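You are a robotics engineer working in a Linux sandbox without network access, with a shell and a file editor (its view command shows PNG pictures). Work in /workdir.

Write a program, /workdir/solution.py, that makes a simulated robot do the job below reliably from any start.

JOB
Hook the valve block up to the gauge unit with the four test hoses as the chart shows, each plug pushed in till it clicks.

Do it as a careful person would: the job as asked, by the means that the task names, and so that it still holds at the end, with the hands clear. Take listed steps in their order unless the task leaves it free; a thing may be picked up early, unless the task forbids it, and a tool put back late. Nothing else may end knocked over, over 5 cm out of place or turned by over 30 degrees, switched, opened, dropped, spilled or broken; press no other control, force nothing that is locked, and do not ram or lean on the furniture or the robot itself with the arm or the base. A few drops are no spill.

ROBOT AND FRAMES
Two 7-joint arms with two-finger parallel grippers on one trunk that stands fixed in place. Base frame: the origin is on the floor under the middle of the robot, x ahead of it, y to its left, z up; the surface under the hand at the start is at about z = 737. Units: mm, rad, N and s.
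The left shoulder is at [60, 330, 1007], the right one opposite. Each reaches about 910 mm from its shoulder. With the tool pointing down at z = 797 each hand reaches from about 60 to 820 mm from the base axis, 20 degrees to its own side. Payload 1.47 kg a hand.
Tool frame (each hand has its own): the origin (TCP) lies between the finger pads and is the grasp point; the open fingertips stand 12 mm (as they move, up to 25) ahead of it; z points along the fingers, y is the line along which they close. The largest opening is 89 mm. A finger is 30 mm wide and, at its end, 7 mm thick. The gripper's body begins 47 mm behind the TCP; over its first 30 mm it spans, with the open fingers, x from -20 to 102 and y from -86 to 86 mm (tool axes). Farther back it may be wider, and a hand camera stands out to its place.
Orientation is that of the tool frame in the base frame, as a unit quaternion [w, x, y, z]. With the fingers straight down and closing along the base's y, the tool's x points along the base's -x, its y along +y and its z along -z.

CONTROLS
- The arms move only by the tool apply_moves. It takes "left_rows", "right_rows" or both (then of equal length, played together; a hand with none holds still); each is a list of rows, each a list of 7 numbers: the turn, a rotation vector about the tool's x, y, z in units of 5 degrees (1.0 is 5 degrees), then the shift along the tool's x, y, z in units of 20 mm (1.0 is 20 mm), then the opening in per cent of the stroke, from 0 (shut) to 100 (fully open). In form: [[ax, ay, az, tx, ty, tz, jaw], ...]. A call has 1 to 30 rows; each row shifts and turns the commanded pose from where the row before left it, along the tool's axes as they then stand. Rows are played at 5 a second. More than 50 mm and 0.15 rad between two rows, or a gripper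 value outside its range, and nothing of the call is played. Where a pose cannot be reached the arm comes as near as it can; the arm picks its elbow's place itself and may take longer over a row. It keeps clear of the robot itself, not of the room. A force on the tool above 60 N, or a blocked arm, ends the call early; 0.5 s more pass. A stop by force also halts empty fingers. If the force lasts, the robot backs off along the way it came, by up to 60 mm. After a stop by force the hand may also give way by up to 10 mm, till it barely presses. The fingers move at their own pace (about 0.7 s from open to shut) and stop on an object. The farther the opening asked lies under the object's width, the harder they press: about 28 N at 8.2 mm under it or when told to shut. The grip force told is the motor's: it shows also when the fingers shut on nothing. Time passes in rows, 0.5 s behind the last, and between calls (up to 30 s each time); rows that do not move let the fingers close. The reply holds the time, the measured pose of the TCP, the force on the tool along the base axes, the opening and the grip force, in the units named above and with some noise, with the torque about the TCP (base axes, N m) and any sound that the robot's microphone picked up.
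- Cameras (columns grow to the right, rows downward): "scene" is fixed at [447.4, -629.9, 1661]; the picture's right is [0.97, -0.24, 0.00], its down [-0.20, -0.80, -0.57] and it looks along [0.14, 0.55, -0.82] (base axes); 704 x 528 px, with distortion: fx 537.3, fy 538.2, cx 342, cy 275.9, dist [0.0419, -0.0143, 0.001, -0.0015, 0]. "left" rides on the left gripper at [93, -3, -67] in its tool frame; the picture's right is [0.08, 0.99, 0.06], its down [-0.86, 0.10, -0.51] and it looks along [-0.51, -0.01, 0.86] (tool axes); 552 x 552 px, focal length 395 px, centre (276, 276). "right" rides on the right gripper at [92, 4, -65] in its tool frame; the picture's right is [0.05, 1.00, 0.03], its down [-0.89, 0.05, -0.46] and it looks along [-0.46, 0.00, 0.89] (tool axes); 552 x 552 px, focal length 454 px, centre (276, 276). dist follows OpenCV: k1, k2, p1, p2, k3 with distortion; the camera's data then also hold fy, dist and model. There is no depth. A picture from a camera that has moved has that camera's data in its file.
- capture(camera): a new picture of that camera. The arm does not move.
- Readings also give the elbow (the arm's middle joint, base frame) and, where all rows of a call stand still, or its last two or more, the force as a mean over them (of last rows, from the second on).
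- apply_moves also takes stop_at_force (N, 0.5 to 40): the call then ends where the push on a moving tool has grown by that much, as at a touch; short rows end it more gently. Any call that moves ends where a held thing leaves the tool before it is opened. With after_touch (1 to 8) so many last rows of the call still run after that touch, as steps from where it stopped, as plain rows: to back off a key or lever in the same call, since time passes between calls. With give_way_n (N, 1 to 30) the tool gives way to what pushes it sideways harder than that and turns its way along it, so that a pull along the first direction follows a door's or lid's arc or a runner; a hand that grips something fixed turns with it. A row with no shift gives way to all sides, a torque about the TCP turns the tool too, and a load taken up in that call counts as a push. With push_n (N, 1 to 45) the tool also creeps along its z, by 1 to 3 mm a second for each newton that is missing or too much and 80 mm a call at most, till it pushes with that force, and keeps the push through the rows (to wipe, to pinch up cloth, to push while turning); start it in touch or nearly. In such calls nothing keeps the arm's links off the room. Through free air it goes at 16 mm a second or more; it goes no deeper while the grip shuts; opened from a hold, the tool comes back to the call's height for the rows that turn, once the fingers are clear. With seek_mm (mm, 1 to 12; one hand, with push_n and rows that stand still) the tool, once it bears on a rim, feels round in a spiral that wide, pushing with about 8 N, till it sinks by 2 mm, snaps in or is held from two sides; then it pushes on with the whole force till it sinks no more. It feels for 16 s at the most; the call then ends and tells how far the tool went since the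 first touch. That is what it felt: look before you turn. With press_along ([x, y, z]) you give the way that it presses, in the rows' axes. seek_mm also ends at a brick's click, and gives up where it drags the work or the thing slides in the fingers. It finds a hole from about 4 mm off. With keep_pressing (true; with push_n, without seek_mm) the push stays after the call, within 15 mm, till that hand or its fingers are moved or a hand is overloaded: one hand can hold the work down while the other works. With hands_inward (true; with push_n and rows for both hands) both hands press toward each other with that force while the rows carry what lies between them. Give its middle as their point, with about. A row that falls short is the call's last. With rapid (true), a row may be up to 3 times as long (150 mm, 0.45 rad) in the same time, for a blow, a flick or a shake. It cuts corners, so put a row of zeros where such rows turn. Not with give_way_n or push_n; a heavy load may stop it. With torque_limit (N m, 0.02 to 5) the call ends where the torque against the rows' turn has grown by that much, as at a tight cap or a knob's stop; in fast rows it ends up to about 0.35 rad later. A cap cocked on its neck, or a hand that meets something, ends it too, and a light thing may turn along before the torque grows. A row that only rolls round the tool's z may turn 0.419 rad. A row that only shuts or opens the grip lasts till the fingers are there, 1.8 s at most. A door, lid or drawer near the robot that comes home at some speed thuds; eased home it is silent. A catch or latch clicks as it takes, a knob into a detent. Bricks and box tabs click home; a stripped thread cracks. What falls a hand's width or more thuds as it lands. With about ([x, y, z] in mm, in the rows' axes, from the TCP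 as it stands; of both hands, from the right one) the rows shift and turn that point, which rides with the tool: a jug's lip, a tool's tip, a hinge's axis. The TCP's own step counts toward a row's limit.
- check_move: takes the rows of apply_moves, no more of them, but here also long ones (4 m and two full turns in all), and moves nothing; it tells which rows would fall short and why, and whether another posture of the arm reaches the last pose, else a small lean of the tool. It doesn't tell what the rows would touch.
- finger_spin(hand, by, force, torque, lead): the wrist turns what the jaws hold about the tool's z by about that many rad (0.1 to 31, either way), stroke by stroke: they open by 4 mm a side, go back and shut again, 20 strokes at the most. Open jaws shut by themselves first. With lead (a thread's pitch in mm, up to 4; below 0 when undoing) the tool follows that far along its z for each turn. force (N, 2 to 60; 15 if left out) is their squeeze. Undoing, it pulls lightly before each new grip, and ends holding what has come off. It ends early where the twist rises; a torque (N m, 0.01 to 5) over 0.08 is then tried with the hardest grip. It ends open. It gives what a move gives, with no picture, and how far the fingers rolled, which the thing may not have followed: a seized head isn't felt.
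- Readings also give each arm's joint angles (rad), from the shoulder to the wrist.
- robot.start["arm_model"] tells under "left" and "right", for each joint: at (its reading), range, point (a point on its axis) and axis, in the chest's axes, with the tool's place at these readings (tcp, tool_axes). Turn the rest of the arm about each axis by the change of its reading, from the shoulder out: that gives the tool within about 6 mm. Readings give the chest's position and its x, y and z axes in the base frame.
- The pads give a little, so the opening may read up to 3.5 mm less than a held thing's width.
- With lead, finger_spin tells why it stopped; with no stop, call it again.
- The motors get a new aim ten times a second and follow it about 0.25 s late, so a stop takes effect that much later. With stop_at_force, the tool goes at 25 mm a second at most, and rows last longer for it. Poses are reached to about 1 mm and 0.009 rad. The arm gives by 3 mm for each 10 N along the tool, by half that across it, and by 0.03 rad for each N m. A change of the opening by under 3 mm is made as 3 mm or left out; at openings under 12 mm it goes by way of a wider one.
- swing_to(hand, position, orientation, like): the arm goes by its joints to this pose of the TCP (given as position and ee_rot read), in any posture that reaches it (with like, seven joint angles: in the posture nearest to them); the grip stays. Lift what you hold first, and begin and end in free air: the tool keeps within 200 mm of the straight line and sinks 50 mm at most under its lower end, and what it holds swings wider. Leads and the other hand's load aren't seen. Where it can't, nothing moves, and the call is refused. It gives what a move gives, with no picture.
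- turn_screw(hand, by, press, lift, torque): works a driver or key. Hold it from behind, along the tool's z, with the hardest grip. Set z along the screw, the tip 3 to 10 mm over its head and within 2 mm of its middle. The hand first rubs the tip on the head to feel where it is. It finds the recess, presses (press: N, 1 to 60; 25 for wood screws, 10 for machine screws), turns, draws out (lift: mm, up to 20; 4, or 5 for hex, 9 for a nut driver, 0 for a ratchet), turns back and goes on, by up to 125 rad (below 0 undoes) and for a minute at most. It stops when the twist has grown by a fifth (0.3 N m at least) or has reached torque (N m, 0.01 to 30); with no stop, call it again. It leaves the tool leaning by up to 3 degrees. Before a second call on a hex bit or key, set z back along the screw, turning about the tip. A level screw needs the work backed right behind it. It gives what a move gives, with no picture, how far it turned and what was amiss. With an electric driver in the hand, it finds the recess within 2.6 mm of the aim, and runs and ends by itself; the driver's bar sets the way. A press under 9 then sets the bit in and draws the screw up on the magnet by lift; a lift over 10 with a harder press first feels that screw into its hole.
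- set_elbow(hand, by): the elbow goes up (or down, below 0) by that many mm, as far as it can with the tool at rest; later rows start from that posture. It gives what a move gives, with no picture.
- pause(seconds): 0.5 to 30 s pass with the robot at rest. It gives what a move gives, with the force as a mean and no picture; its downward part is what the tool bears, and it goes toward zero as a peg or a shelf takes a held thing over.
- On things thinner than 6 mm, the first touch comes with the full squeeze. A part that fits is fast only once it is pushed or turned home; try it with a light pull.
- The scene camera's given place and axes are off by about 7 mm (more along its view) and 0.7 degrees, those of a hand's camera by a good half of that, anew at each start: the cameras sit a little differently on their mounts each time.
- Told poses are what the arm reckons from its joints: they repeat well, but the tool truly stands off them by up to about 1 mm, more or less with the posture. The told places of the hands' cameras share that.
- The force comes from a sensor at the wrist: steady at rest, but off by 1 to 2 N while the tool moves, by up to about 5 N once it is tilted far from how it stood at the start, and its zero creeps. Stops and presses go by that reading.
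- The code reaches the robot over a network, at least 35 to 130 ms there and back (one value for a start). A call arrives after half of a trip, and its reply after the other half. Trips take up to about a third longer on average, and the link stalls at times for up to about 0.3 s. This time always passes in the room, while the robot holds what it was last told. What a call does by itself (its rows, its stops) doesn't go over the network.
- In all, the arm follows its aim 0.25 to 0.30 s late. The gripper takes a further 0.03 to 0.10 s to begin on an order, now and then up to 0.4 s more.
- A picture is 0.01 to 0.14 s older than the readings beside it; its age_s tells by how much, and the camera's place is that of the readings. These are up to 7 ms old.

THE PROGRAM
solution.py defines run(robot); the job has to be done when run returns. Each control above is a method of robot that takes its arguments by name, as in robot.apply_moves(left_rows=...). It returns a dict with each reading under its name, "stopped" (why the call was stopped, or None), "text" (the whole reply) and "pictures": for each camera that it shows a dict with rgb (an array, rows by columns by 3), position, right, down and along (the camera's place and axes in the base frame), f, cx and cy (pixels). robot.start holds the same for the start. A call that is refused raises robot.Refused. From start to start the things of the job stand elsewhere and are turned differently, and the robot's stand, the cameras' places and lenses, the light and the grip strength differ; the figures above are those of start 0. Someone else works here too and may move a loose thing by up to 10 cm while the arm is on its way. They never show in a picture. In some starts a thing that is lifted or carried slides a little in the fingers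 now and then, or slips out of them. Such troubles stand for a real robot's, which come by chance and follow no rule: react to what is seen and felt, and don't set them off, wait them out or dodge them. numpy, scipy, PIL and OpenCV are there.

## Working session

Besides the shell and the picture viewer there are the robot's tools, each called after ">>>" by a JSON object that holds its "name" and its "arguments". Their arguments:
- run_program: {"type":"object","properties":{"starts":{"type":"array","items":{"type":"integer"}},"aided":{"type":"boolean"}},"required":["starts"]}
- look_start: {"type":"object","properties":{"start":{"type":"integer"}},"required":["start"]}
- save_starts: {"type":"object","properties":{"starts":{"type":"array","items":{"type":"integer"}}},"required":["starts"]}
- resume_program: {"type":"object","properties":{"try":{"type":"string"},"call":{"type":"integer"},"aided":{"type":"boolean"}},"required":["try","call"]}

Start 0 reads:
time_s: 0.0
left_position: [373.4, 117.9, 1116.3]
left_ee_rot: [0.0, -0.001, 1.0, 0.0]
left_force: [0.0, 0.0, 0.0]
left_ft_torque: [0.0, 0.0, 0.0]
left_width: 88.7
left_gripper_force: 0.1
left_joint angles: [0.901, -0.335, -0.244, 1.939, -0.08, 1.527, -2.468]
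left_elbow: [40.1, 376.1, 1299.9]
right_position: [353.7, -167.7, 1151.0]
right_ee_rot: [0.0, 0.0, 1.0, 0.001]
right_force: [0.0, 0.0, 0.0]
right_ft_torque: [0.0, 0.0, 0.0]
right_width: 88.7
right_gripper_force: 0.2
right_joint angles: [1.171, -0.508, -0.456, 1.925, -0.216, 1.677, -2.398]
right_elbow: [42.1, -431.9, 1286.0]
chest position: [0.0, -0.0, 1007.2]
chest axes: [[1.0, 0.0005, 0.0], [-0.0005, 1.0, 0.0], [0.0, 0.0, 1.0]]
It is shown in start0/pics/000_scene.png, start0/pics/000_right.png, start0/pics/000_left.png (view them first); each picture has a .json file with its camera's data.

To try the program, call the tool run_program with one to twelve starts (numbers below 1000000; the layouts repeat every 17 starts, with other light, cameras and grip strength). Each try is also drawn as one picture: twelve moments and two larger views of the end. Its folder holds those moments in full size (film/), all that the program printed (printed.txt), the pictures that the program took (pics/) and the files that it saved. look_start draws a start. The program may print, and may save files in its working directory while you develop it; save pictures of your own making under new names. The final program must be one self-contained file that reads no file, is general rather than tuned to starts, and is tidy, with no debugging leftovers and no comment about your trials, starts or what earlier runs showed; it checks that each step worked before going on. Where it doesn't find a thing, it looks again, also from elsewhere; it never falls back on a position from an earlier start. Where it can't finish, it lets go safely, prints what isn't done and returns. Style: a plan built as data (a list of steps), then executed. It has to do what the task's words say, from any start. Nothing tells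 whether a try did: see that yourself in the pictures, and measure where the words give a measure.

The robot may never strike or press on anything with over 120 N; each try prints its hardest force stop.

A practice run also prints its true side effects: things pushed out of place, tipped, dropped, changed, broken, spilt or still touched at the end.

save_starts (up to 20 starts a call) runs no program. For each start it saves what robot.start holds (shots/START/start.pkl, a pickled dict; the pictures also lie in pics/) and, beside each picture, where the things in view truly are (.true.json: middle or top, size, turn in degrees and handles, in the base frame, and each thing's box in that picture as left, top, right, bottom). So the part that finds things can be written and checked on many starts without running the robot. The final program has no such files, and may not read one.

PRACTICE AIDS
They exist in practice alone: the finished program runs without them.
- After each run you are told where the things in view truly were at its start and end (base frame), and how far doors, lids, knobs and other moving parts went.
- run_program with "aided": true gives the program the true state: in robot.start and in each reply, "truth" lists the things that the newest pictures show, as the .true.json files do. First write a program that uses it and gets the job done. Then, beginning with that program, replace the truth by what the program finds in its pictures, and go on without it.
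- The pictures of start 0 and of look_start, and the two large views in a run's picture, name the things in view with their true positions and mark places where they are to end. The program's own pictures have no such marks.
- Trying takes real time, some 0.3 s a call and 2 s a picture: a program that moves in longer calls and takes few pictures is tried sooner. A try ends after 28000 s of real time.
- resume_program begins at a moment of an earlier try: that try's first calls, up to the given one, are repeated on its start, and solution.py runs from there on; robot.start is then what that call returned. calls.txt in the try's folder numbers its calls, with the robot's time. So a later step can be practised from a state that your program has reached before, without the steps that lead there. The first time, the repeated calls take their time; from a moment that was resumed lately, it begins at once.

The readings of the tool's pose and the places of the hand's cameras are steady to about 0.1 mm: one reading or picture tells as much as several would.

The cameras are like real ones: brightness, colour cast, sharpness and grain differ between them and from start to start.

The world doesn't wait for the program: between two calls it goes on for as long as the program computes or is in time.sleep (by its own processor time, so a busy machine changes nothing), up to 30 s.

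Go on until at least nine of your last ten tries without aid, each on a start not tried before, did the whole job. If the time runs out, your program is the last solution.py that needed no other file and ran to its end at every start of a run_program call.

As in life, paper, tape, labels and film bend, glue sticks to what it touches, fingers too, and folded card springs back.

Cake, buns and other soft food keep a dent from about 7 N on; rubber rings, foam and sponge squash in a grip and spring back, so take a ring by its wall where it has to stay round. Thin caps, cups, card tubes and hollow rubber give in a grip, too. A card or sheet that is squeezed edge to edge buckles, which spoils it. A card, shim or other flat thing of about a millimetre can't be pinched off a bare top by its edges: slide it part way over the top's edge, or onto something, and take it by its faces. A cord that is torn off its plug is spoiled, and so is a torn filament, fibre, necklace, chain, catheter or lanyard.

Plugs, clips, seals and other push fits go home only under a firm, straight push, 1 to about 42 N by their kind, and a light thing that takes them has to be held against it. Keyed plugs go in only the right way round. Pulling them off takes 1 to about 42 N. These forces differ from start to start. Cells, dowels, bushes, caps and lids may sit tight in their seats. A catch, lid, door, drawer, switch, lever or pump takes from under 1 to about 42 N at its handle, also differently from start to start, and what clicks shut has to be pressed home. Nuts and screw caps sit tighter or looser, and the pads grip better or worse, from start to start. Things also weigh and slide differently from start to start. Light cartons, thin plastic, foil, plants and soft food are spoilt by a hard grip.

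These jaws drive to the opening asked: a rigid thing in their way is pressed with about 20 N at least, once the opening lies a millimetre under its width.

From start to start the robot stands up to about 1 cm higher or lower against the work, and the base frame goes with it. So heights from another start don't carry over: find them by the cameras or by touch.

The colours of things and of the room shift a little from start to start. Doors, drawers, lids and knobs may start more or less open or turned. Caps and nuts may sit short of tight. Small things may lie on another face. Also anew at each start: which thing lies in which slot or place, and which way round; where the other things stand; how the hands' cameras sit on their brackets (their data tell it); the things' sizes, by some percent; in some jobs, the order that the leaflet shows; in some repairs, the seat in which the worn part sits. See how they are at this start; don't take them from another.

```bash
cd /workdir && ls -laR . | head -50 && cat start0/pics/*.json && nproc && python3 -c "import cv2,scipy,numpy;print(cv2.__version__,scipy.__version__,numpy.__version__)"
```

```text
.:
total 16
drwxr-xr-x  4 agent agent 4096 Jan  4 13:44 .
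drwxr-xr-x 22 root  root  4096 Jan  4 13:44 ..
drwxr-xr-x  2 agent agent 4096 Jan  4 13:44 pics
drwxr-xr-x  3 agent agent 4096 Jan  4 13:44 start0

./pics:
total 8
drwxr-xr-x 2 agent agent 4096 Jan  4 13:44 .
drwxr-xr-x 4 agent agent 4096 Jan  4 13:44 ..

./start0:
total 12
drwxr-xr-x 3 agent agent 4096 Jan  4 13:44 .
drwxr-xr-x 4 agent agent 4096 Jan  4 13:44 ..
drwxr-xr-x 2 agent agent 4096 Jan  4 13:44 pics

./start0/pics:
total 1392
drwxr-xr-x 2 agent agent   4096 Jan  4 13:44 .
drwxr-xr-x 3 agent agent   4096 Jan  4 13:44 ..
-rw-r--r-- 1 agent agent    198 Jan  1  1970 000_left.json
-rw-r--r-- 1 agent agent 373711 Jan  1  1970 000_left.png
-rw-r--r-- 1 agent agent    199 Jan  1  1970 000_right.json
-rw-r--r-- 1 agent agent 463021 Jan  1  1970 000_right.png
-rw-r--r-- 1 agent agent    273 Jan  1  1970 000_scene.json
-rw-r--r-- 1 agent agent 559452 Jan  1  1970 000_scene.png
{"position": [280.8, 113.9, 1183.8], "right": [-0.0833, 0.9944, -0.0642], "down": [0.8558, 0.1044, 0.5066], "along": [0.5105, -0.0127, -0.8597], "f": 394.6, "cx": 276.0, "cy": 276.0, "age_s": 0.031}{"position": [261.4, -163.9, 1217.4], "right": [-0.0464, 0.9986, -0.0258], "down": [0.8851, 0.0531, 0.4624], "along": [0.4631, -0.0013, -0.8863], "f": 453.9, "cx": 276.0, "cy": 276.0, "age_s": 0.036}{"position": [447.4, -629.9, 1661.0], "right": [0.9707, -0.2402, 0.0], "down": [-0.1974, -0.798, -0.5695], "along": [0.1368, 0.5528, -0.822], "f": 537.3, "cx": 342.0, "cy": 275.9, "fy": 538.2, "dist": [0.0419, -0.0143, 0.001, -0.0015, 0], "model": "radial", "age_s": 0.092}2
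4.12.0 1.16.1 2.3.5
```

View /workdir/start0/pics/000_scene.png

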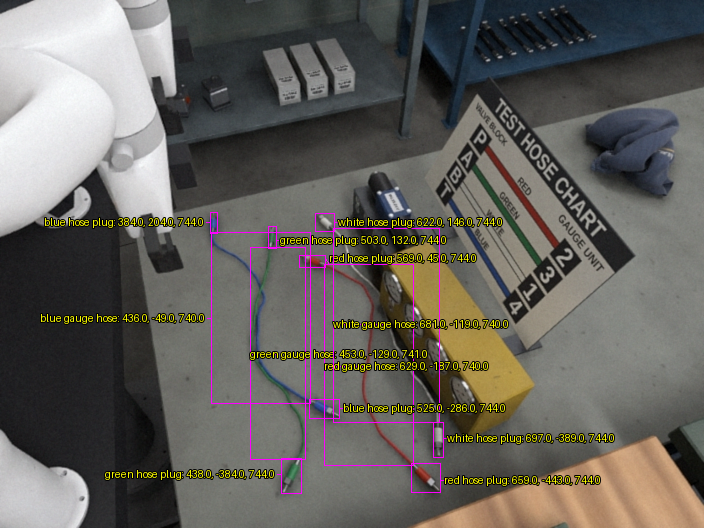

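View /workdir/start0/pics/000_left.png

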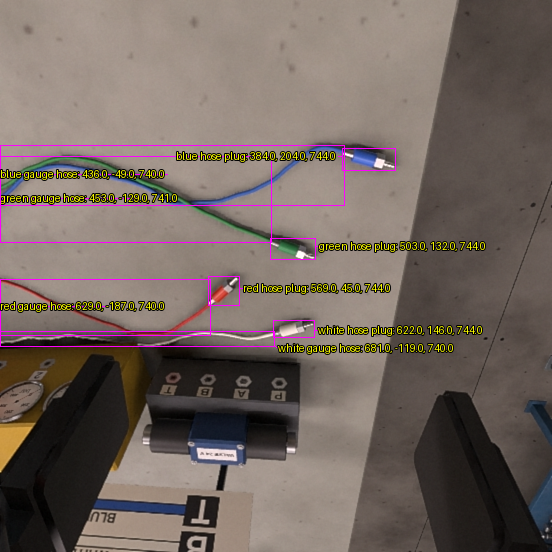

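View /workdir/start0/pics/000_right.png

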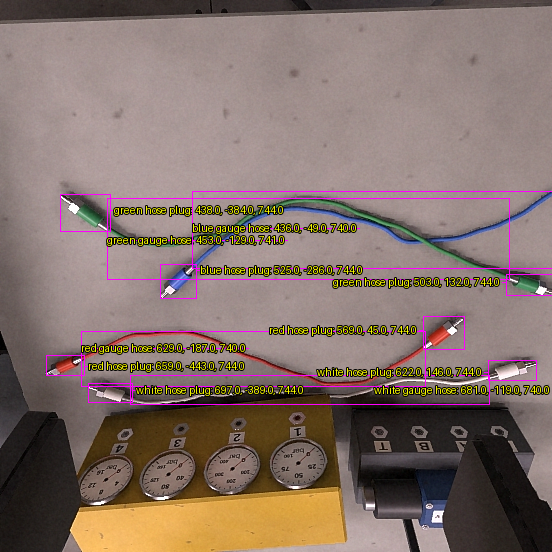

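>>> {"name": "save_starts", "arguments": {"starts": [0,1,2,3,4,5,6,7,8,9,10,11,12,13,14,15,16,17,18,19]}}

```text
shots/0: start.pkl, pics/000_scene.true.json, pics/000_right.true.json, pics/000_left.true.json
shots/1: start.pkl, pics/000_scene.true.json, pics/000_right.true.json, pics/000_left.true.json
shots/2: start.pkl, pics/000_scene.true.json, pics/000_right.true.json, pics/000_left.true.json
shots/3: start.pkl, pics/000_scene.true.json, pics/000_right.true.json, pics/000_left.true.json
shots/4: start.pkl, pics/000_scene.true.json, pics/000_right.true.json, pics/000_left.true.json
shots/5: start.pkl, pics/000_scene.true.json, pics/000_right.true.json, pics/000_left.true.json
shots/6: start.pkl, pics/000_scene.true.json, pics/000_right.true.json, pics/000_left.true.json
shots/7: start.pkl, pics/000_scene.true.json, pics/000_right.true.json, pics/000_left.true.json
shots/8: start.pkl, pics/000_scene.true.json, pics/000_right.true.json, pics/000_left.true.json
shots/9: start.pkl, pics/000_scene.true.json, pics/000_right.true.json, pics/000_left.true.json
shots/10: start.pkl, pics/000_scene.true.json, pics/000_right.true.json, pics/000_left.true.json
shots/11: start.pkl, pics/000_scene.true.json, pics/000_right.true.json, pics/000_left.true.json
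shots/12: start.pkl, pics/000_scene.true.json, pics/000_right.true.json, pics/000_left.true.json
shots/13: start.pkl, pics/000_scene.true.json, pics/000_right.true.json, pics/000_left.true.json
shots/14: start.pkl, pics/000_scene.true.json, pics/000_right.true.json, pics/000_left.true.json
shots/15: start.pkl, pics/000_scene.true.json, pics/000_right.true.json, pics/000_left.true.json
shots/16: start.pkl, pics/000_scene.true.json, pics/000_right.true.json, pics/000_left.true.json
shots/17: start.pkl, pics/000_scene.true.json, pics/000_right.true.json, pics/000_left.true.json
shots/18: start.pkl, pics/000_scene.true.json, pics/000_right.true.json, pics/000_left.true.json
shots/19: start.pkl, pics/000_scene.true.json, pics/000_right.true.json, pics/000_left.true.json
```

```bash
cd /workdir && ls shots/0 shots/0/pics && cat shots/0/pics/000_scene.true.json; echo; cat shots/0/pics/000_right.true.json; python3 -c "
import pickle
s=pickle.load(open('shots/0/start.pkl','rb'))
for k,v in s.items():
    if k=='pictures':
        for c,p in v.items(): print(c,{a:(b if a!='rgb' else b.shape) for a,b in p.items()})
    else: print(k,v)
"; pip list 2>/dev/null; free -g; which gcc g++
```

```text
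shots/0:
pics
start.pkl

shots/0/pics:
000_left.json
000_left.png
000_left.true.json
000_right.json
000_right.png
000_right.true.json
000_scene.json
000_scene.png
000_scene.true.json
{"time_s": 0.0, "things": [{"name": "red gauge hose", "centre": [629.0, -187.0, 740.0], "corners": [[643.0, -415.0, 744.0], [643.0, -415.0, 744.0], [616.0, 8.0, 742.0], [594.0, 25.0, 744.0]], "top_z": 744.0, "box": [324, 264, 413, 465]}, {"name": "red hose plug", "centre": [569.0, 45.0, 744.0], "size": [15.0, 17.0, 48.0], "yaw": 141.0, "tilt": 90, "foot_top_z": [737.0, 752.0], "box": [299, 255, 325, 267]}, {"name": "red hose plug", "centre": [659.0, -443.0, 744.0], "size": [15.0, 17.0, 48.0], "yaw": 119.0, "tilt": 90, "foot_top_z": [737.0, 752.0], "box": [411, 463, 440, 492]}, {"name": "green gauge hose", "centre": [453.0, -129.0, 741.0], "corners": [[458.0, -358.0, 744.0], [458.0, -358.0, 744.0], [494.0, 101.0, 744.0], [494.0, 101.0, 744.0]], "top_z": 744.0, "box": [250, 247, 305, 459]}, {"name": "green hose plug", "centre": [503.0, 132.0, 744.0], "size": [15.0, 17.0, 48.0], "yaw": 75.0, "tilt": 90, "foot_top_z": [737.0, 752.0], "box": [268, 226, 276, 248]}, {"name": "green hose plug", "centre": [438.0, -384.0, 744.0], "size": [15.0, 17.0, 48.0], "yaw": 48.0, "tilt": 90, "foot_top_z": [737.0, 752.0], "box": [281, 458, 301, 493]}, {"name": "white gauge hose", "centre": [681.0, -119.0, 740.0], "corners": [[636.0, 117.0, 744.0], [707.0, -358.0, 744.0], [707.0, -358.0, 744.0], [636.0, 117.0, 744.0]], "top_z": 744.0, "box": [333, 228, 439, 422]}, {"name": "white hose plug", "centre": [622.0, 146.0, 744.0], "size": [15.0, 17.0, 48.0], "yaw": 120.0, "tilt": 90, "foot_top_z": [737.0, 752.0], "box": [315, 213, 334, 231]}, {"name": "white hose plug", "centre": [697.0, -389.0, 744.0], "size": [15.0, 17.0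, 48.0], "yaw": 69.0, "tilt": 90, "foot_top_z": [737.0, 752.0], "box": [433, 422, 443, 457]}, {"name": "blue gauge hose", "centre": [436.0, -49.0, 740.0], "corners": [[378.0, 172.0, 744.0], [502.0, -264.0, 744.0], [502.0, -264.0, 744.0], [378.0, 172.0, 744.0]], "top_z": 744.0, "box": [211, 232, 310, 403]}, {"name": "blue hose plug", "centre": [384.0, 204.0, 744.0], "size": [15.0, 17.0, 48.0], "yaw": 70.0, "tilt": 90, "foot_top_z": [737.0, 752.0], "box": [210, 212, 217, 233]}, {"name": "blue hose plug", "centre": [525.0, -286.0, 744.0], "size": [15.0, 17.0, 48.0], "yaw": 138.0, "tilt": 90, "foot_top_z": [737.0, 752.0], "box": [309, 399, 339, 418]}]}
{"time_s": 0.0, "things": [{"name": "red gauge hose", "centre": [629.0, -187.0, 740.0], "corners": [[643.0, -415.0, 744.0], [643.0, -415.0, 744.0], [616.0, 8.0, 742.0], [594.0, 25.0, 744.0]], "top_z": 744.0, "box": [81, 331, 425, 386]}, {"name": "red hose plug", "centre": [569.0, 45.0, 744.0], "size": [15.0, 17.0, 48.0], "yaw": 141.0, "tilt": 90, "foot_top_z": [737.0, 752.0], "box": [423, 316, 464, 349]}, {"name": "red hose plug", "centre": [659.0, -443.0, 744.0], "size": [15.0, 17.0, 48.0], "yaw": 119.0, "tilt": 90, "foot_top_z": [737.0, 752.0], "box": [46, 355, 84, 375]}, {"name": "green gauge hose", "centre": [453.0, -129.0, 741.0], "corners": [[458.0, -358.0, 744.0], [458.0, -358.0, 744.0], [494.0, 101.0, 744.0], [494.0, 101.0, 744.0]], "top_z": 744.0, "box": [107, 198, 509, 279]}, {"name": "green hose plug", "centre": [503.0, 132.0, 744.0], "size": [15.0, 17.0, 48.0], "yaw": 75.0, "tilt": 90, "foot_top_z": [737.0, 752.0], "box": [506, 274, 552, 295]}, {"name": "green hose plug", "centre": [438.0, -384.0, 744.0], "size": [15.0, 17.0, 48.0], "yaw": 48.0, "tilt": 90, "foot_top_z": [737.0, 752.0], "box": [60, 194, 110, 231]},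 {"name": "white gauge hose", "centre": [681.0, -119.0, 740.0], "corners": [[636.0, 117.0, 744.0], [707.0, -358.0, 744.0], [707.0, -358.0, 744.0], [636.0, 117.0, 744.0]], "top_z": 744.0, "box": [130, 375, 489, 404]}, {"name": "white hose plug", "centre": [622.0, 146.0, 744.0], "size": [15.0, 17.0, 48.0], "yaw": 120.0, "tilt": 90, "foot_top_z": [737.0, 752.0], "box": [488, 360, 536, 380]}, {"name": "white hose plug", "centre": [697.0, -389.0, 744.0], "size": [15.0, 17.0, 48.0], "yaw": 69.0, "tilt": 90, "foot_top_z": [737.0, 752.0], "box": [88, 383, 132, 402]}, {"name": "blue gauge hose", "centre": [436.0, -49.0, 740.0], "corners": [[378.0, 172.0, 744.0], [502.0, -264.0, 744.0], [502.0, -264.0, 744.0], [378.0, 172.0, 744.0]], "top_z": 744.0, "box": [192, 191, 552, 268]}, {"name": "blue hose plug", "centre": [384.0, 204.0, 744.0], "size": [15.0, 17.0, 48.0], "yaw": 70.0, "tilt": 90, "foot_top_z": [737.0, 752.0]}, {"name": "blue hose plug", "centre": [525.0, -286.0, 744.0], "size": [15.0, 17.0, 48.0], "yaw": 138.0, "tilt": 90, "foot_top_z": [737.0, 752.0], "box": [160, 264, 196, 298]}]}stopped None
text time_s: 0.0
left_position: [373.4, 117.9, 1116.3]
left_ee_rot: [0.0, -0.001, 1.0, 0.0]
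left_force: [0.0, 0.0, 0.0]
left_ft_torque: [0.0, 0.0, 0.0]
left_width: 88.7
left_gripper_force: 0.1
left_joint angles: [0.901, -0.335, -0.244, 1.939, -0.08, 1.527, -2.468]
left_elbow: [40.1, 376.1, 1299.9]
right_position: [353.7, -167.7, 1151.0]
right_ee_rot: [0.0, 0.0, 1.0, 0.001]
right_force: [0.0, 0.0, 0.0]
right_ft_torque: [0.0, 0.0, 0.0]
right_width: 88.7
right_gripper_force: 0.2
right_joint angles: [1.171, -0.508, -0.456, 1.925, -0.216, 1.677, -2.398]
right_elbow: [42.1, -431.9, 1286.0]
chest position: [0.0, -0.0, 1007.2]
chest axes: [[1.0, 0.0005, 0.0], [-0.0005, 1.0, 0.0], [0.0, 0.0, 1.0]]
time_s 0.0
left_position [373.4, 117.9, 1116.3]
left_ee_rot [0.0, -0.001, 1.0, 0.0]
left_force [0.0, 0.0, 0.0]
left_ft_torque [0.0, 0.0, 0.0]
left_width 88.7
left_gripper_force 0.1
left_joint angles [0.901, -0.335, -0.244, 1.939, -0.08, 1.527, -2.468]
left_elbow [40.1, 376.1, 1299.9]
right_position [353.7, -167.7, 1151.0]
right_ee_rot [0.0, 0.0, 1.0, 0.001]
right_force [0.0, 0.0, 0.0]
right_ft_torque [0.0, 0.0, 0.0]
right_width 88.7
right_gripper_force 0.2
right_joint angles [1.171, -0.508, -0.456, 1.925, -0.216, 1.677, -2.398]
right_elbow [42.1, -431.9, 1286.0]
chest position [0.0, -0.0, 1007.2]
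chest axes [[1.0, 0.0005, 0.0], [-0.0005, 1.0, 0.0], [0.0, 0.0, 1.0]]
scene {'position': array([ 447.4, -629.9, 1661. ]), 'right': array([ 0.9707, -0.2402,  0.    ]), 'down': array([-0.1974, -0.798 , -0.5695]), 'along': array([ 0.1368,  0.5528, -0.822 ]), 'f': 537.3, 'cx': 342.0, 'cy': 275.9, 'fy': 538.2, 'dist': array([ 0.0419, -0.0143,  0.001 , -0.0015,  0.    ]), 'model': 'radial', 'age_s': 0.092, 'rgb': (528, 704, 3)}
right {'position': array([ 261.4, -163.9, 1217.4]), 'right': array([-0.0464,  0.9986, -0.0258]), 'down': array([0.8851, 0.0531, 0.4624]), 'along': array([ 0.4631, -0.0013, -0.8863]), 'f': 453.9, 'cx': 276.0, 'cy': 276.0, 'age_s': 0.036, 'rgb': (552, 552, 3)}
left {'position': array([ 280.8,  113.9, 1183.8]), 'right': array([-0.0833,  0.9944, -0.0642]), 'down': array([0.8558, 0.1044, 0.5066]), 'along': array([ 0.5105, -0.0127, -0.8597]), 'f': 394.6, 'cx': 276.0, 'cy': 276.0, 'age_s': 0.031, 'rgb': (552, 552, 3)}
arm_model {'left': {'at': [0.90111, -0.33528, -0.2447, 1.93976, -0.07994, 1.52734, -2.46755], 'range': [[-3.05433, 3.05433], [-2.02458, 2.05949], [-3.05433, 3.05433], [-0.05236, 3.15905], [-3.05433, 3.05433], [-1.65806, 3.10669], [-3.05433, 3.05433]], 'point': [[60.0, 330.0, 0.0], [60.0, 330.0, 0.0], [0.2, 405.6, 276.7], [40.0, 375.8, 293.4], [314.0, 165.2, 356.0], [314.0, 165.2, 356.0], [373.4, 117.8, 259.0]], 'axis': [[0.0, 0.0, -1.0], [0.7841, 0.6207, 0.0], [0.2042, -0.258, -0.9443], [0.6188, 0.7815, -0.0797], [-0.7812, 0.6229, 0.0428], [0.6234, 0.7819, 0.0], [-0.0005, 0.0003, 1.0]], 'slides': [False, False, False, False, False, False, False], 'tcp': [373.5, 117.8, 109.2], 'tool_axes': [[-1.0, -0.001, -0.0005], [-0.001, 1.0, -0.0003], [0.0005, -0.0003, -1.0]]}, 'right': {'at': [1.17077, -0.50807, -0.45518, 1.92545, -0.21572, 1.67691, -2.39773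], 'range': [[-3.05433, 3.05433], [-2.02458, 2.05949], [-3.05433, 3.05433], [-0.05236, 3.15905], [-3.05433, 3.05433], [-1.65806, 3.10669], [-3.05433, 3.05433]], 'point': [[60.0, -330.0, 0.0], [60.0, -330.0, 0.0], [4.5, -461.3, 256.0], [41.8, -432.4, 278.9], [297.9, -219.6, 390.6], [297.9, -219.6, 390.6], [353.8, -168.1, 293.7]], 'axis': [[0.0, 0.0, 1.0], [-0.9211, 0.3894, 0.0], [-0.1895, -0.4481, 0.8737], [-0.6777, 0.7036, 0.2139], [0.7321, 0.6728, 0.1065], [-0.6767, 0.7362, 0.0011], [-0.0003, 0.0012, -1.0]], 'slides': [False, False, False, False, False, False, False], 'tcp': [353.8, -167.9, 143.9], 'tool_axes': [[-1.0, 0.0005, 0.0003], [0.0005, 1.0, 0.0012], [-0.0003, 0.0012, -1.0]]}}
               total        used        free      shared  buff/cache   available
Mem:               3           0           3           0           0           3
Swap:              0           0           0which: no gcc in (/usr/local/sbin:/usr/local/bin:/usr/sbin:/usr/bin:/sbin:/bin)
which: no g++ in (/usr/local/sbin:/usr/local/bin:/usr/sbin:/usr/bin:/sbin:/bin)
```

```bash
cd /workdir && mkdir -p v && python3 -c "
import pickle,cv2,numpy as np
for g in range(3):
    ims=[]
    for i in range(g*6,g*6+6):
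        s=pickle.load(open(f'shots/{i}/start.pkl','rb'))
        im=s['pictures']['scene']['rgb'][:,:,::-1].copy()
        cv2.putText(im,str(i),(10,30),0,1,(0,255,255),2)
        ims.append(im)
    cv2.imwrite(f'v/sc{g}.png',np.vstack([np.hstack(ims[:3]),np.hstack(ims[3:])]))
"
```

```text
(no output)
```

View /workdir/v/sc0.png

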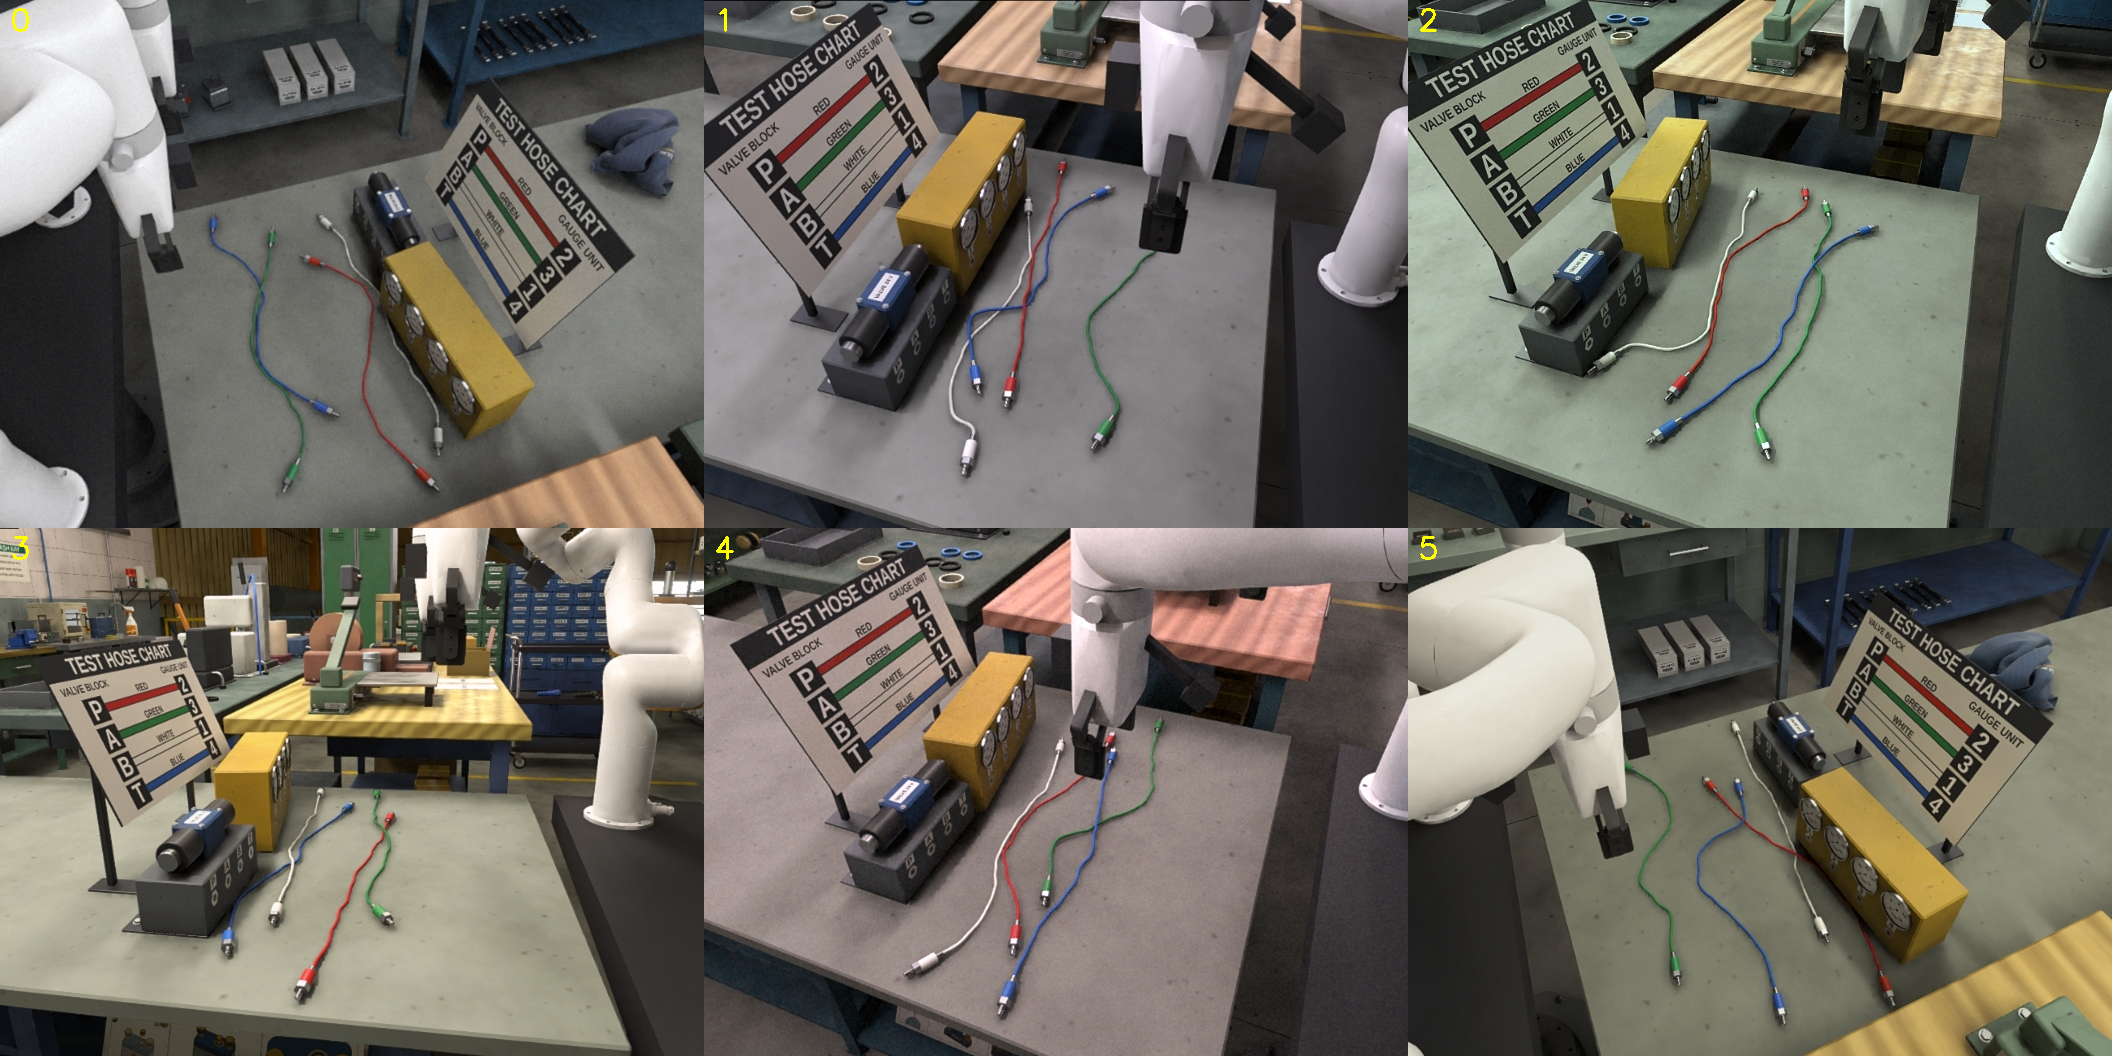

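View /workdir/v/sc1.png

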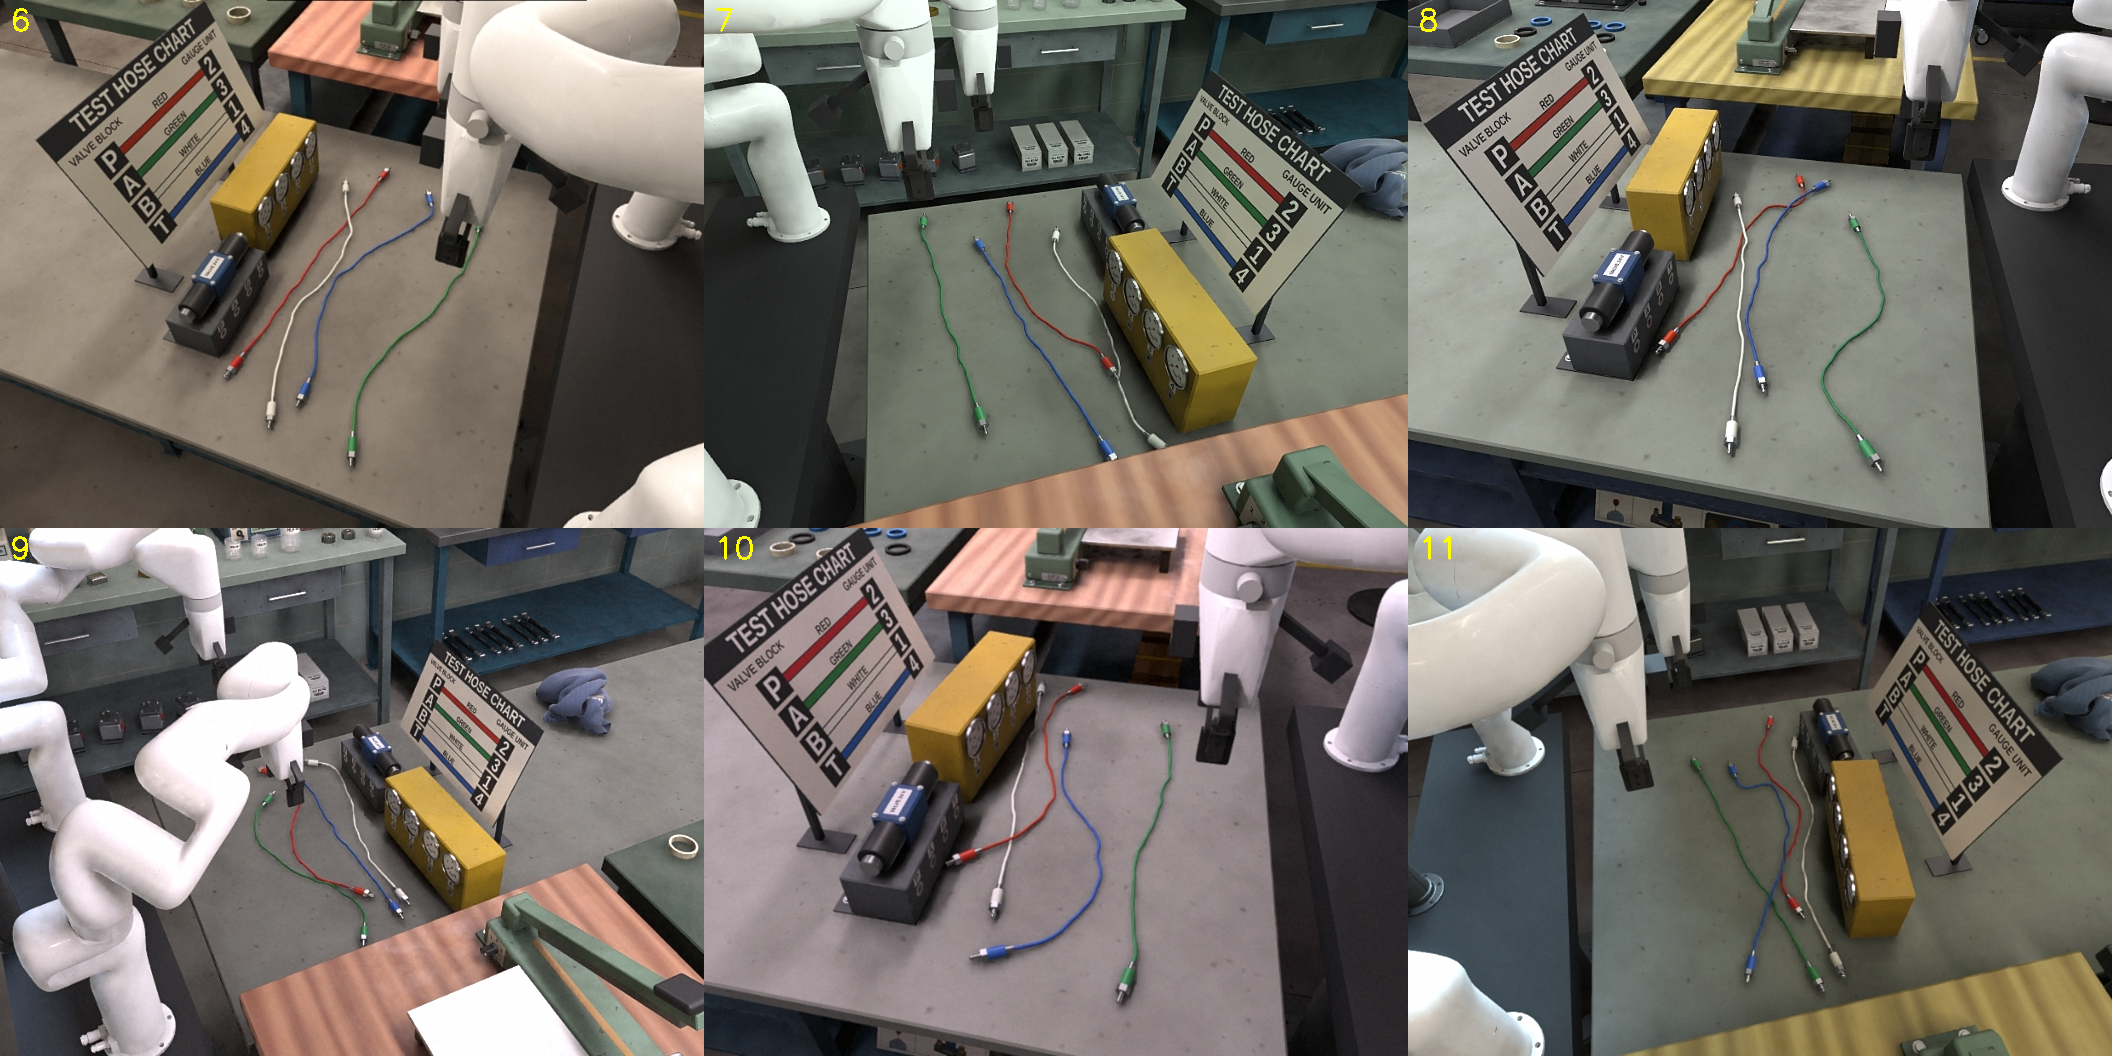

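View /workdir/v/sc2.png

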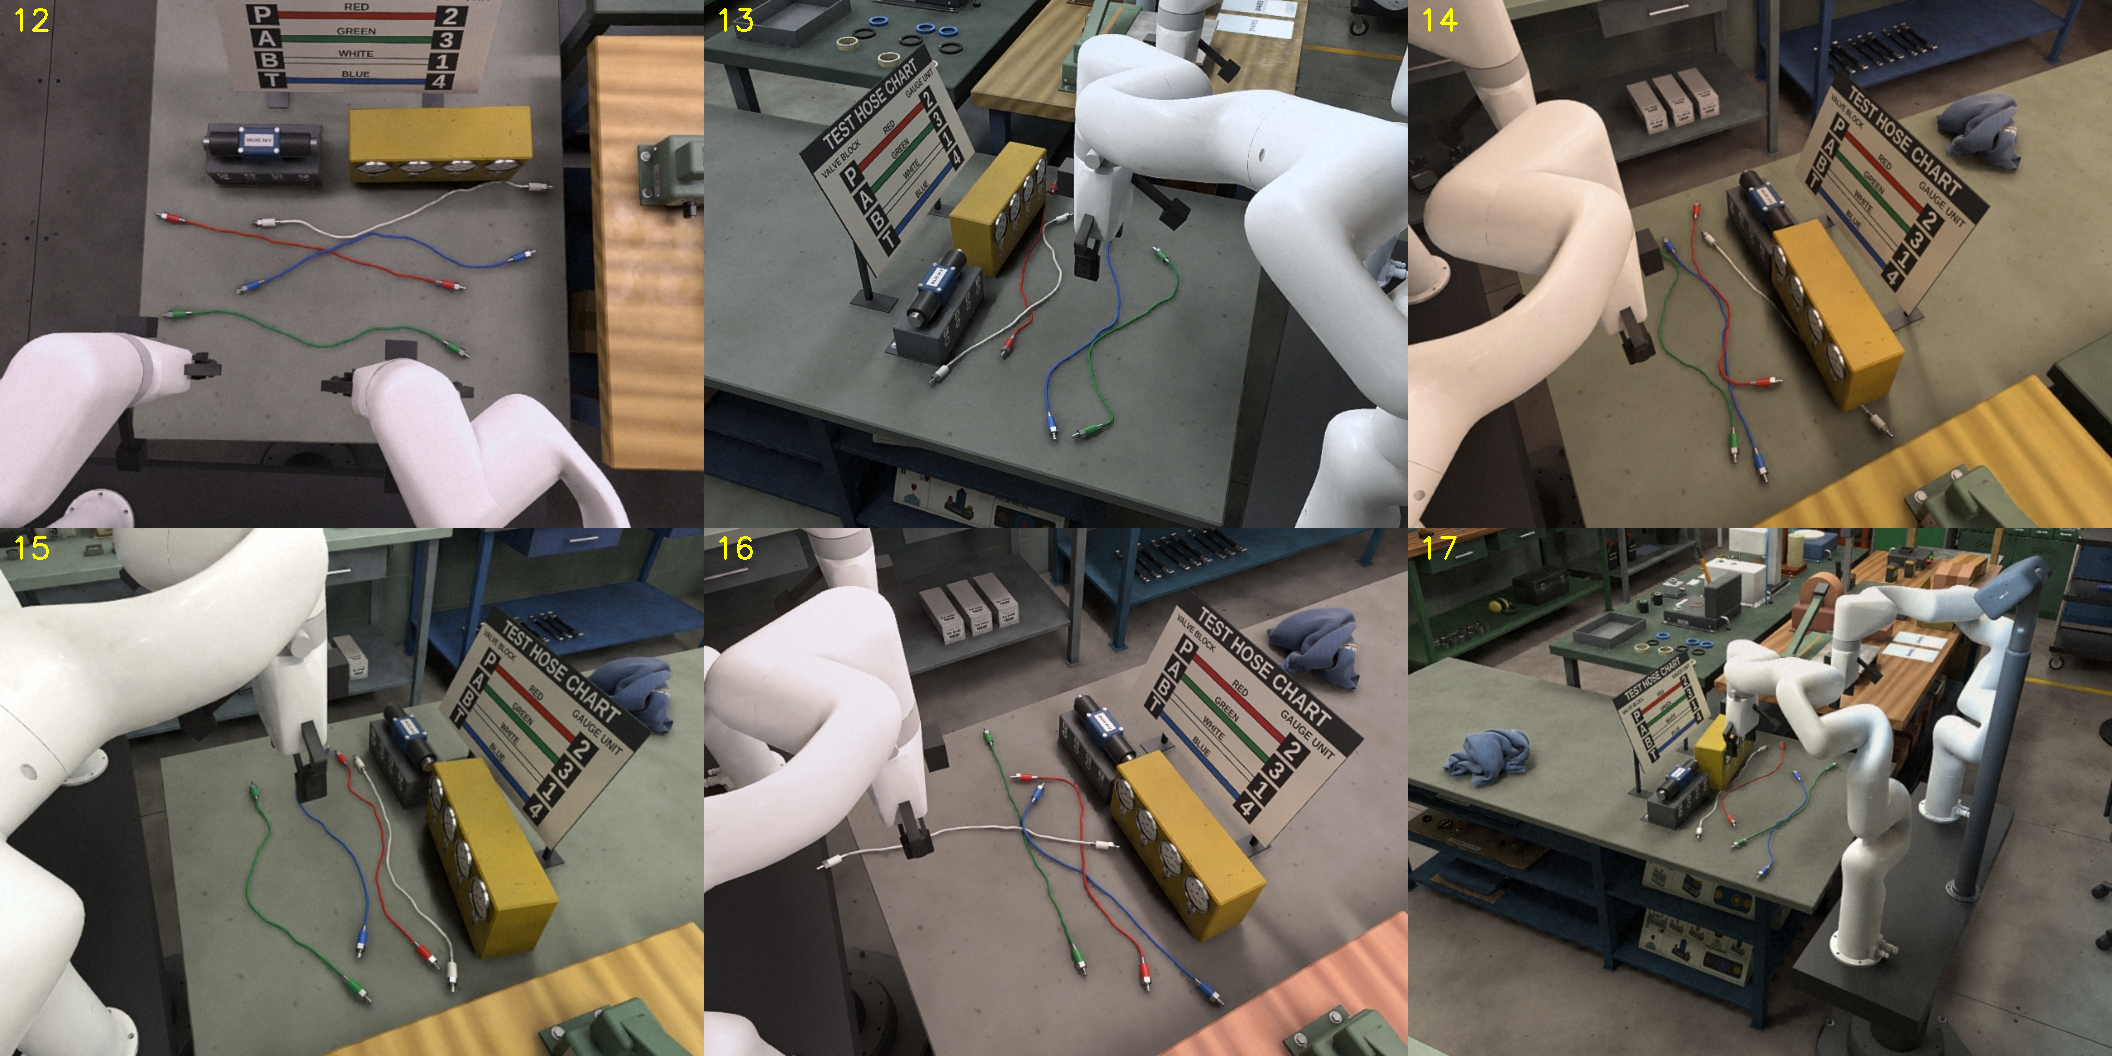

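```bash
cd /workdir && python3 -c "
import pickle,json,numpy as np
for i in range(20):
    s=pickle.load(open(f'shots/{i}/start.pkl','rb'))
    T={}
    for c in ['scene','left','right']:
        for t in json.load(open(f'shots/{i}/pics/000_{c}.true.json'))['things']:
            T[(t['name'],tuple(t.get('centre',[])))]=t
    print(i,s['left_position'],s['right_position'],s['chest position'],[round(s['pictures'][c]['f']) for c in ['left','right','scene']])
    print('   ',' '.join(f\"{k[0][0]}({k[1][0]:.0f},{k[1][1]:.0f},{k[1][2]:.0f}|{t['yaw']:.0f})\" for k,t in T.items() if 'plug' in k[0]), set(tuple(t['size']) for k,t in T.items() if 'plug' in k[0]), [k[0] for k in T if 'hose' not in k[0]])
"
```

```text
0 [373.4, 117.9, 1116.3] [353.7, -167.7, 1151.0] [0.0, -0.0, 1007.2] [395, 454, 537]
    r(569,45,744|141) r(659,-443,744|119) g(503,132,744|75) g(438,-384,744|48) w(622,146,744|120) w(697,-389,744|69) b(384,204,744|70) b(525,-286,744|138) {(15.0, 17.0, 48.0)} []
1 [381.5, 87.2, 1162.2] [385.2, -256.0, 1095.0] [0.0, -0.1, 1007.0] [431, 414, 614]
    r(554,34,753|95) r(608,-516,753|95) g(419,69,753|-3) g(369,-445,753|89) w(576,141,753|116) w(641,-374,753|107) b(604,26,753|-68) b(510,-452,753|40) {(15.0, 17.0, 47.0)} ['gauge unit']
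2 [371.2, 125.2, 1150.0] [360.1, -153.3, 1129.1] [0.0, 0.1, 1007.1] [388, 431, 587]
    r(561,210,752|81) r(564,-316,752|120) g(422,242,752|144) g(511,-279,753|40) w(676,211,753|152) w(654,-270,752|83) b(545,276,752|64) b(419,-242,752|51) {(14.0, 16.0, 43.0)} []
3 [379.4, 95.6, 1088.1] [419.3, -196.3, 1066.0] [-0.1, -0.2, 1007.0] [427, 390, 584]
    r(520,289,743|87) r(497,-264,743|87) g(453,125,743|129) g(546,-408,743|98) w(600,146,743|101) w(672,-401,743|96) b(635,225,743|113) b(589,-309,743|68) {(15.0, 17.0, 47.0)} ['gauge unit']
4 [445.0, 127.1, 1052.3] [350.4, -174.7, 1140.4] [0.0, 0.1, 1007.0] [418, 472, 586]
    r(540,205,741|108) r(584,-310,741|92) g(535,111,741|107) g(510,-398,741|99) w(637,289,741|58) w(668,-248,741|104) b(510,288,741|97) b(562,-258,741|99) {(15.0, 17.0, 47.0)} []
5 [362.1, 148.5, 1139.9] [347.6, -179.3, 1109.4] [-0.0, 0.0, 1007.1] [388, 439, 551]
    r(577,169,743|10) r(676,-357,743|168) g(427,290,743|124) g(388,-203,743|90) w(698,320,743|84) w(634,-227,743|85) b(633,140,743|-57) b(513,-319,743|81) {(15.0, 17.0, 46.0)} []
6 [357.4, 161.9, 1093.5] [444.4, -128.7, 1038.4] [0.2, -0.1, 1007.0] [440, 417, 539]
    r(654,276,750|84) r(598,-268,750|83) g(422,328,750|111) g(369,-202,750|97) w(558,324,750|115) w(661,-195,750|-64) b(528,276,750|94) b(487,-233,750|133) {(13.0, 15.0, 42.0)} ['gauge unit', 'bag sealer time dial']
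7 [471.5, 192.1, 1044.1] [375.7, -110.1, 1113.2] [-0.1, -0.0, 1006.8] [420, 462, 537]
    r(526,334,740|84) r(637,-175,740|67) g(326,308,740|85) g(415,-237,740|101) w(615,210,740|73) w(675,-326,740|123) b(441,206,740|106) b(596,-326,740|106) {(15.0, 17.0, 47.0)} []
8 [372.8, 120.2, 1097.1] [360.7, -153.5, 1137.8] [-0.1, -0.1, 1007.0] [445, 424, 596]
    r(694,153,744|67) r(533,-333,744|-176) g(388,310,744|117) g(419,-191,744|110) w(568,304,744|95) w(650,-241,744|-68) b(541,206,744|110) b(482,-316,744|-131) {(15.0, 17.0, 46.0)} []
9 [422.1, 190.0, 1115.6] [432.4, -164.3, 1050.3] [0.0, 0.0, 1007.0] [408, 414, 737]
    r(534,272,746|125) r(567,-226,746|125) g(508,162,746|32) g(511,-329,746|54) w(652,247,746|153) w(633,-277,746|91) b(610,252,746|89) b(604,-303,746|89) {(15.0, 18.0, 48.0)} ['gauge unit']
10 [378.5, 99.6, 1063.1] [341.0, -192.9, 1122.4] [0.2, 0.0, 1006.9] [391, 444, 599]
    r(695,72,754|-141) r(597,-421,754|51) g(434,233,754|78) g(415,-315,754|102) w(622,143,754|96) w(674,-408,754|96) b(611,221,754|24) b(593,-251,754|100) {(15.0, 17.0, 47.0)} []
11 [444.4, 130.3, 1056.4] [355.2, -165.3, 1152.2] [-0.2, -0.0, 1007.1] [426, 383, 505]
    r(658,276,755|66) r(561,-225,755|109) g(453,187,755|100) g(553,-354,755|101) w(691,188,755|66) w(595,-342,755|96) b(529,146,755|17) b(451,-308,755|71) {(14.0, 16.0, 45.0)} []
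12 [371.4, 125.0, 1111.7] [357.9, -159.4, 1099.1] [-0.3, 0.1, 1007.1] [397, 428, 591]
    r(621,252,751|78) r(513,-290,751|78) g(439,226,751|99) g(395,-302,751|59) w(618,71,751|100) w(707,-449,751|-90) b(494,92,751|114) b(576,-420,751|113) {(14.0, 17.0, 46.0)} []
13 [429.6, 172.4, 1056.1] [450.5, -269.6, 1045.8] [0.1, 0.1, 1007.0] [454, 392, 715]
    r(596,126,749|171) r(704,-365,749|-75) g(414,239,749|-31) g(423,-224,748|157) w(675,225,748|77) w(639,-265,748|22) b(460,252,748|125) b(537,-254,748|103) {(13.0, 15.0, 42.0)} ['gauge unit']
14 [370.8, 125.1, 1086.6] [395.7, -240.2, 1100.6] [0.1, -0.1, 1007.0] [432, 469, 539]
    r(661,251,740|60) r(595,-228,740|-50) g(521,195,740|113) g(484,-307,740|66) w(644,153,740|100) w(724,-397,743|148) b(558,179,740|92) b(509,-359,740|80) {(15.0, 18.0, 48.0)} ['bag sealer time dial']
15 [385.8, 65.7, 1149.9] [409.1, -289.6, 1141.5] [0.1, 0.0, 1007.0] [448, 411, 510]
    r(622,142,739|103) r(573,-382,739|105) g(410,111,739|78) g(447,-391,739|113) w(655,109,739|91) w(589,-425,739|55) b(594,172,739|37) b(480,-318,739|57) {(15.0, 18.0, 48.0)} []
16 [362.6, 150.1, 1136.4] [344.6, -185.8, 1131.6] [-0.0, 0.2, 1007.1] [448, 428, 571]
    r(578,122,748|150) r(629,-352,748|74) g(548,262,748|89) g(539,-291,748|90) w(172,57,741|-119) w(678,-97,748|-31) b(601,74,748|135) b(717,-415,748|34) {(15.0, 17.0, 47.0)} []
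17 [515.4, 93.5, 1046.7] [350.1, -175.5, 1113.1] [-0.0, -0.1, 1007.1] [472, 394, 722]
    r(569,46,744|141) r(657,-447,744|118) g(503,133,744|73) g(444,-403,744|73) w(623,146,744|120) w(697,-390,744|72) b(382,208,744|80) b(526,-290,744|139) {(15.0, 17.0, 48.0)} []
18 [382.7, 82.9, 1159.3] [334.4, -203.8, 1124.5] [0.1, -0.2, 1006.8] [414, 462, 706]
    r(554,35,753|95) r(608,-516,753|95) g(416,80,753|72) g(369,-446,753|85) w(576,146,753|169) w(641,-374,753|107) b(604,27,753|-71) b(509,-454,753|44) {(15.0, 17.0, 47.0)} []
19 [361.3, 149.6, 1135.4] [440.0, -141.3, 1058.0] [0.0, 0.1, 1006.9] [464, 404, 627]
    r(569,202,752|67) r(569,-304,752|133) g(418,204,752|172) g(497,-274,753|31) w(680,175,753|152) w(654,-267,752|77) b(543,274,752|70) b(418,-227,752|37) {(14.0, 16.0, 43.0)} ['gauge unit']
```

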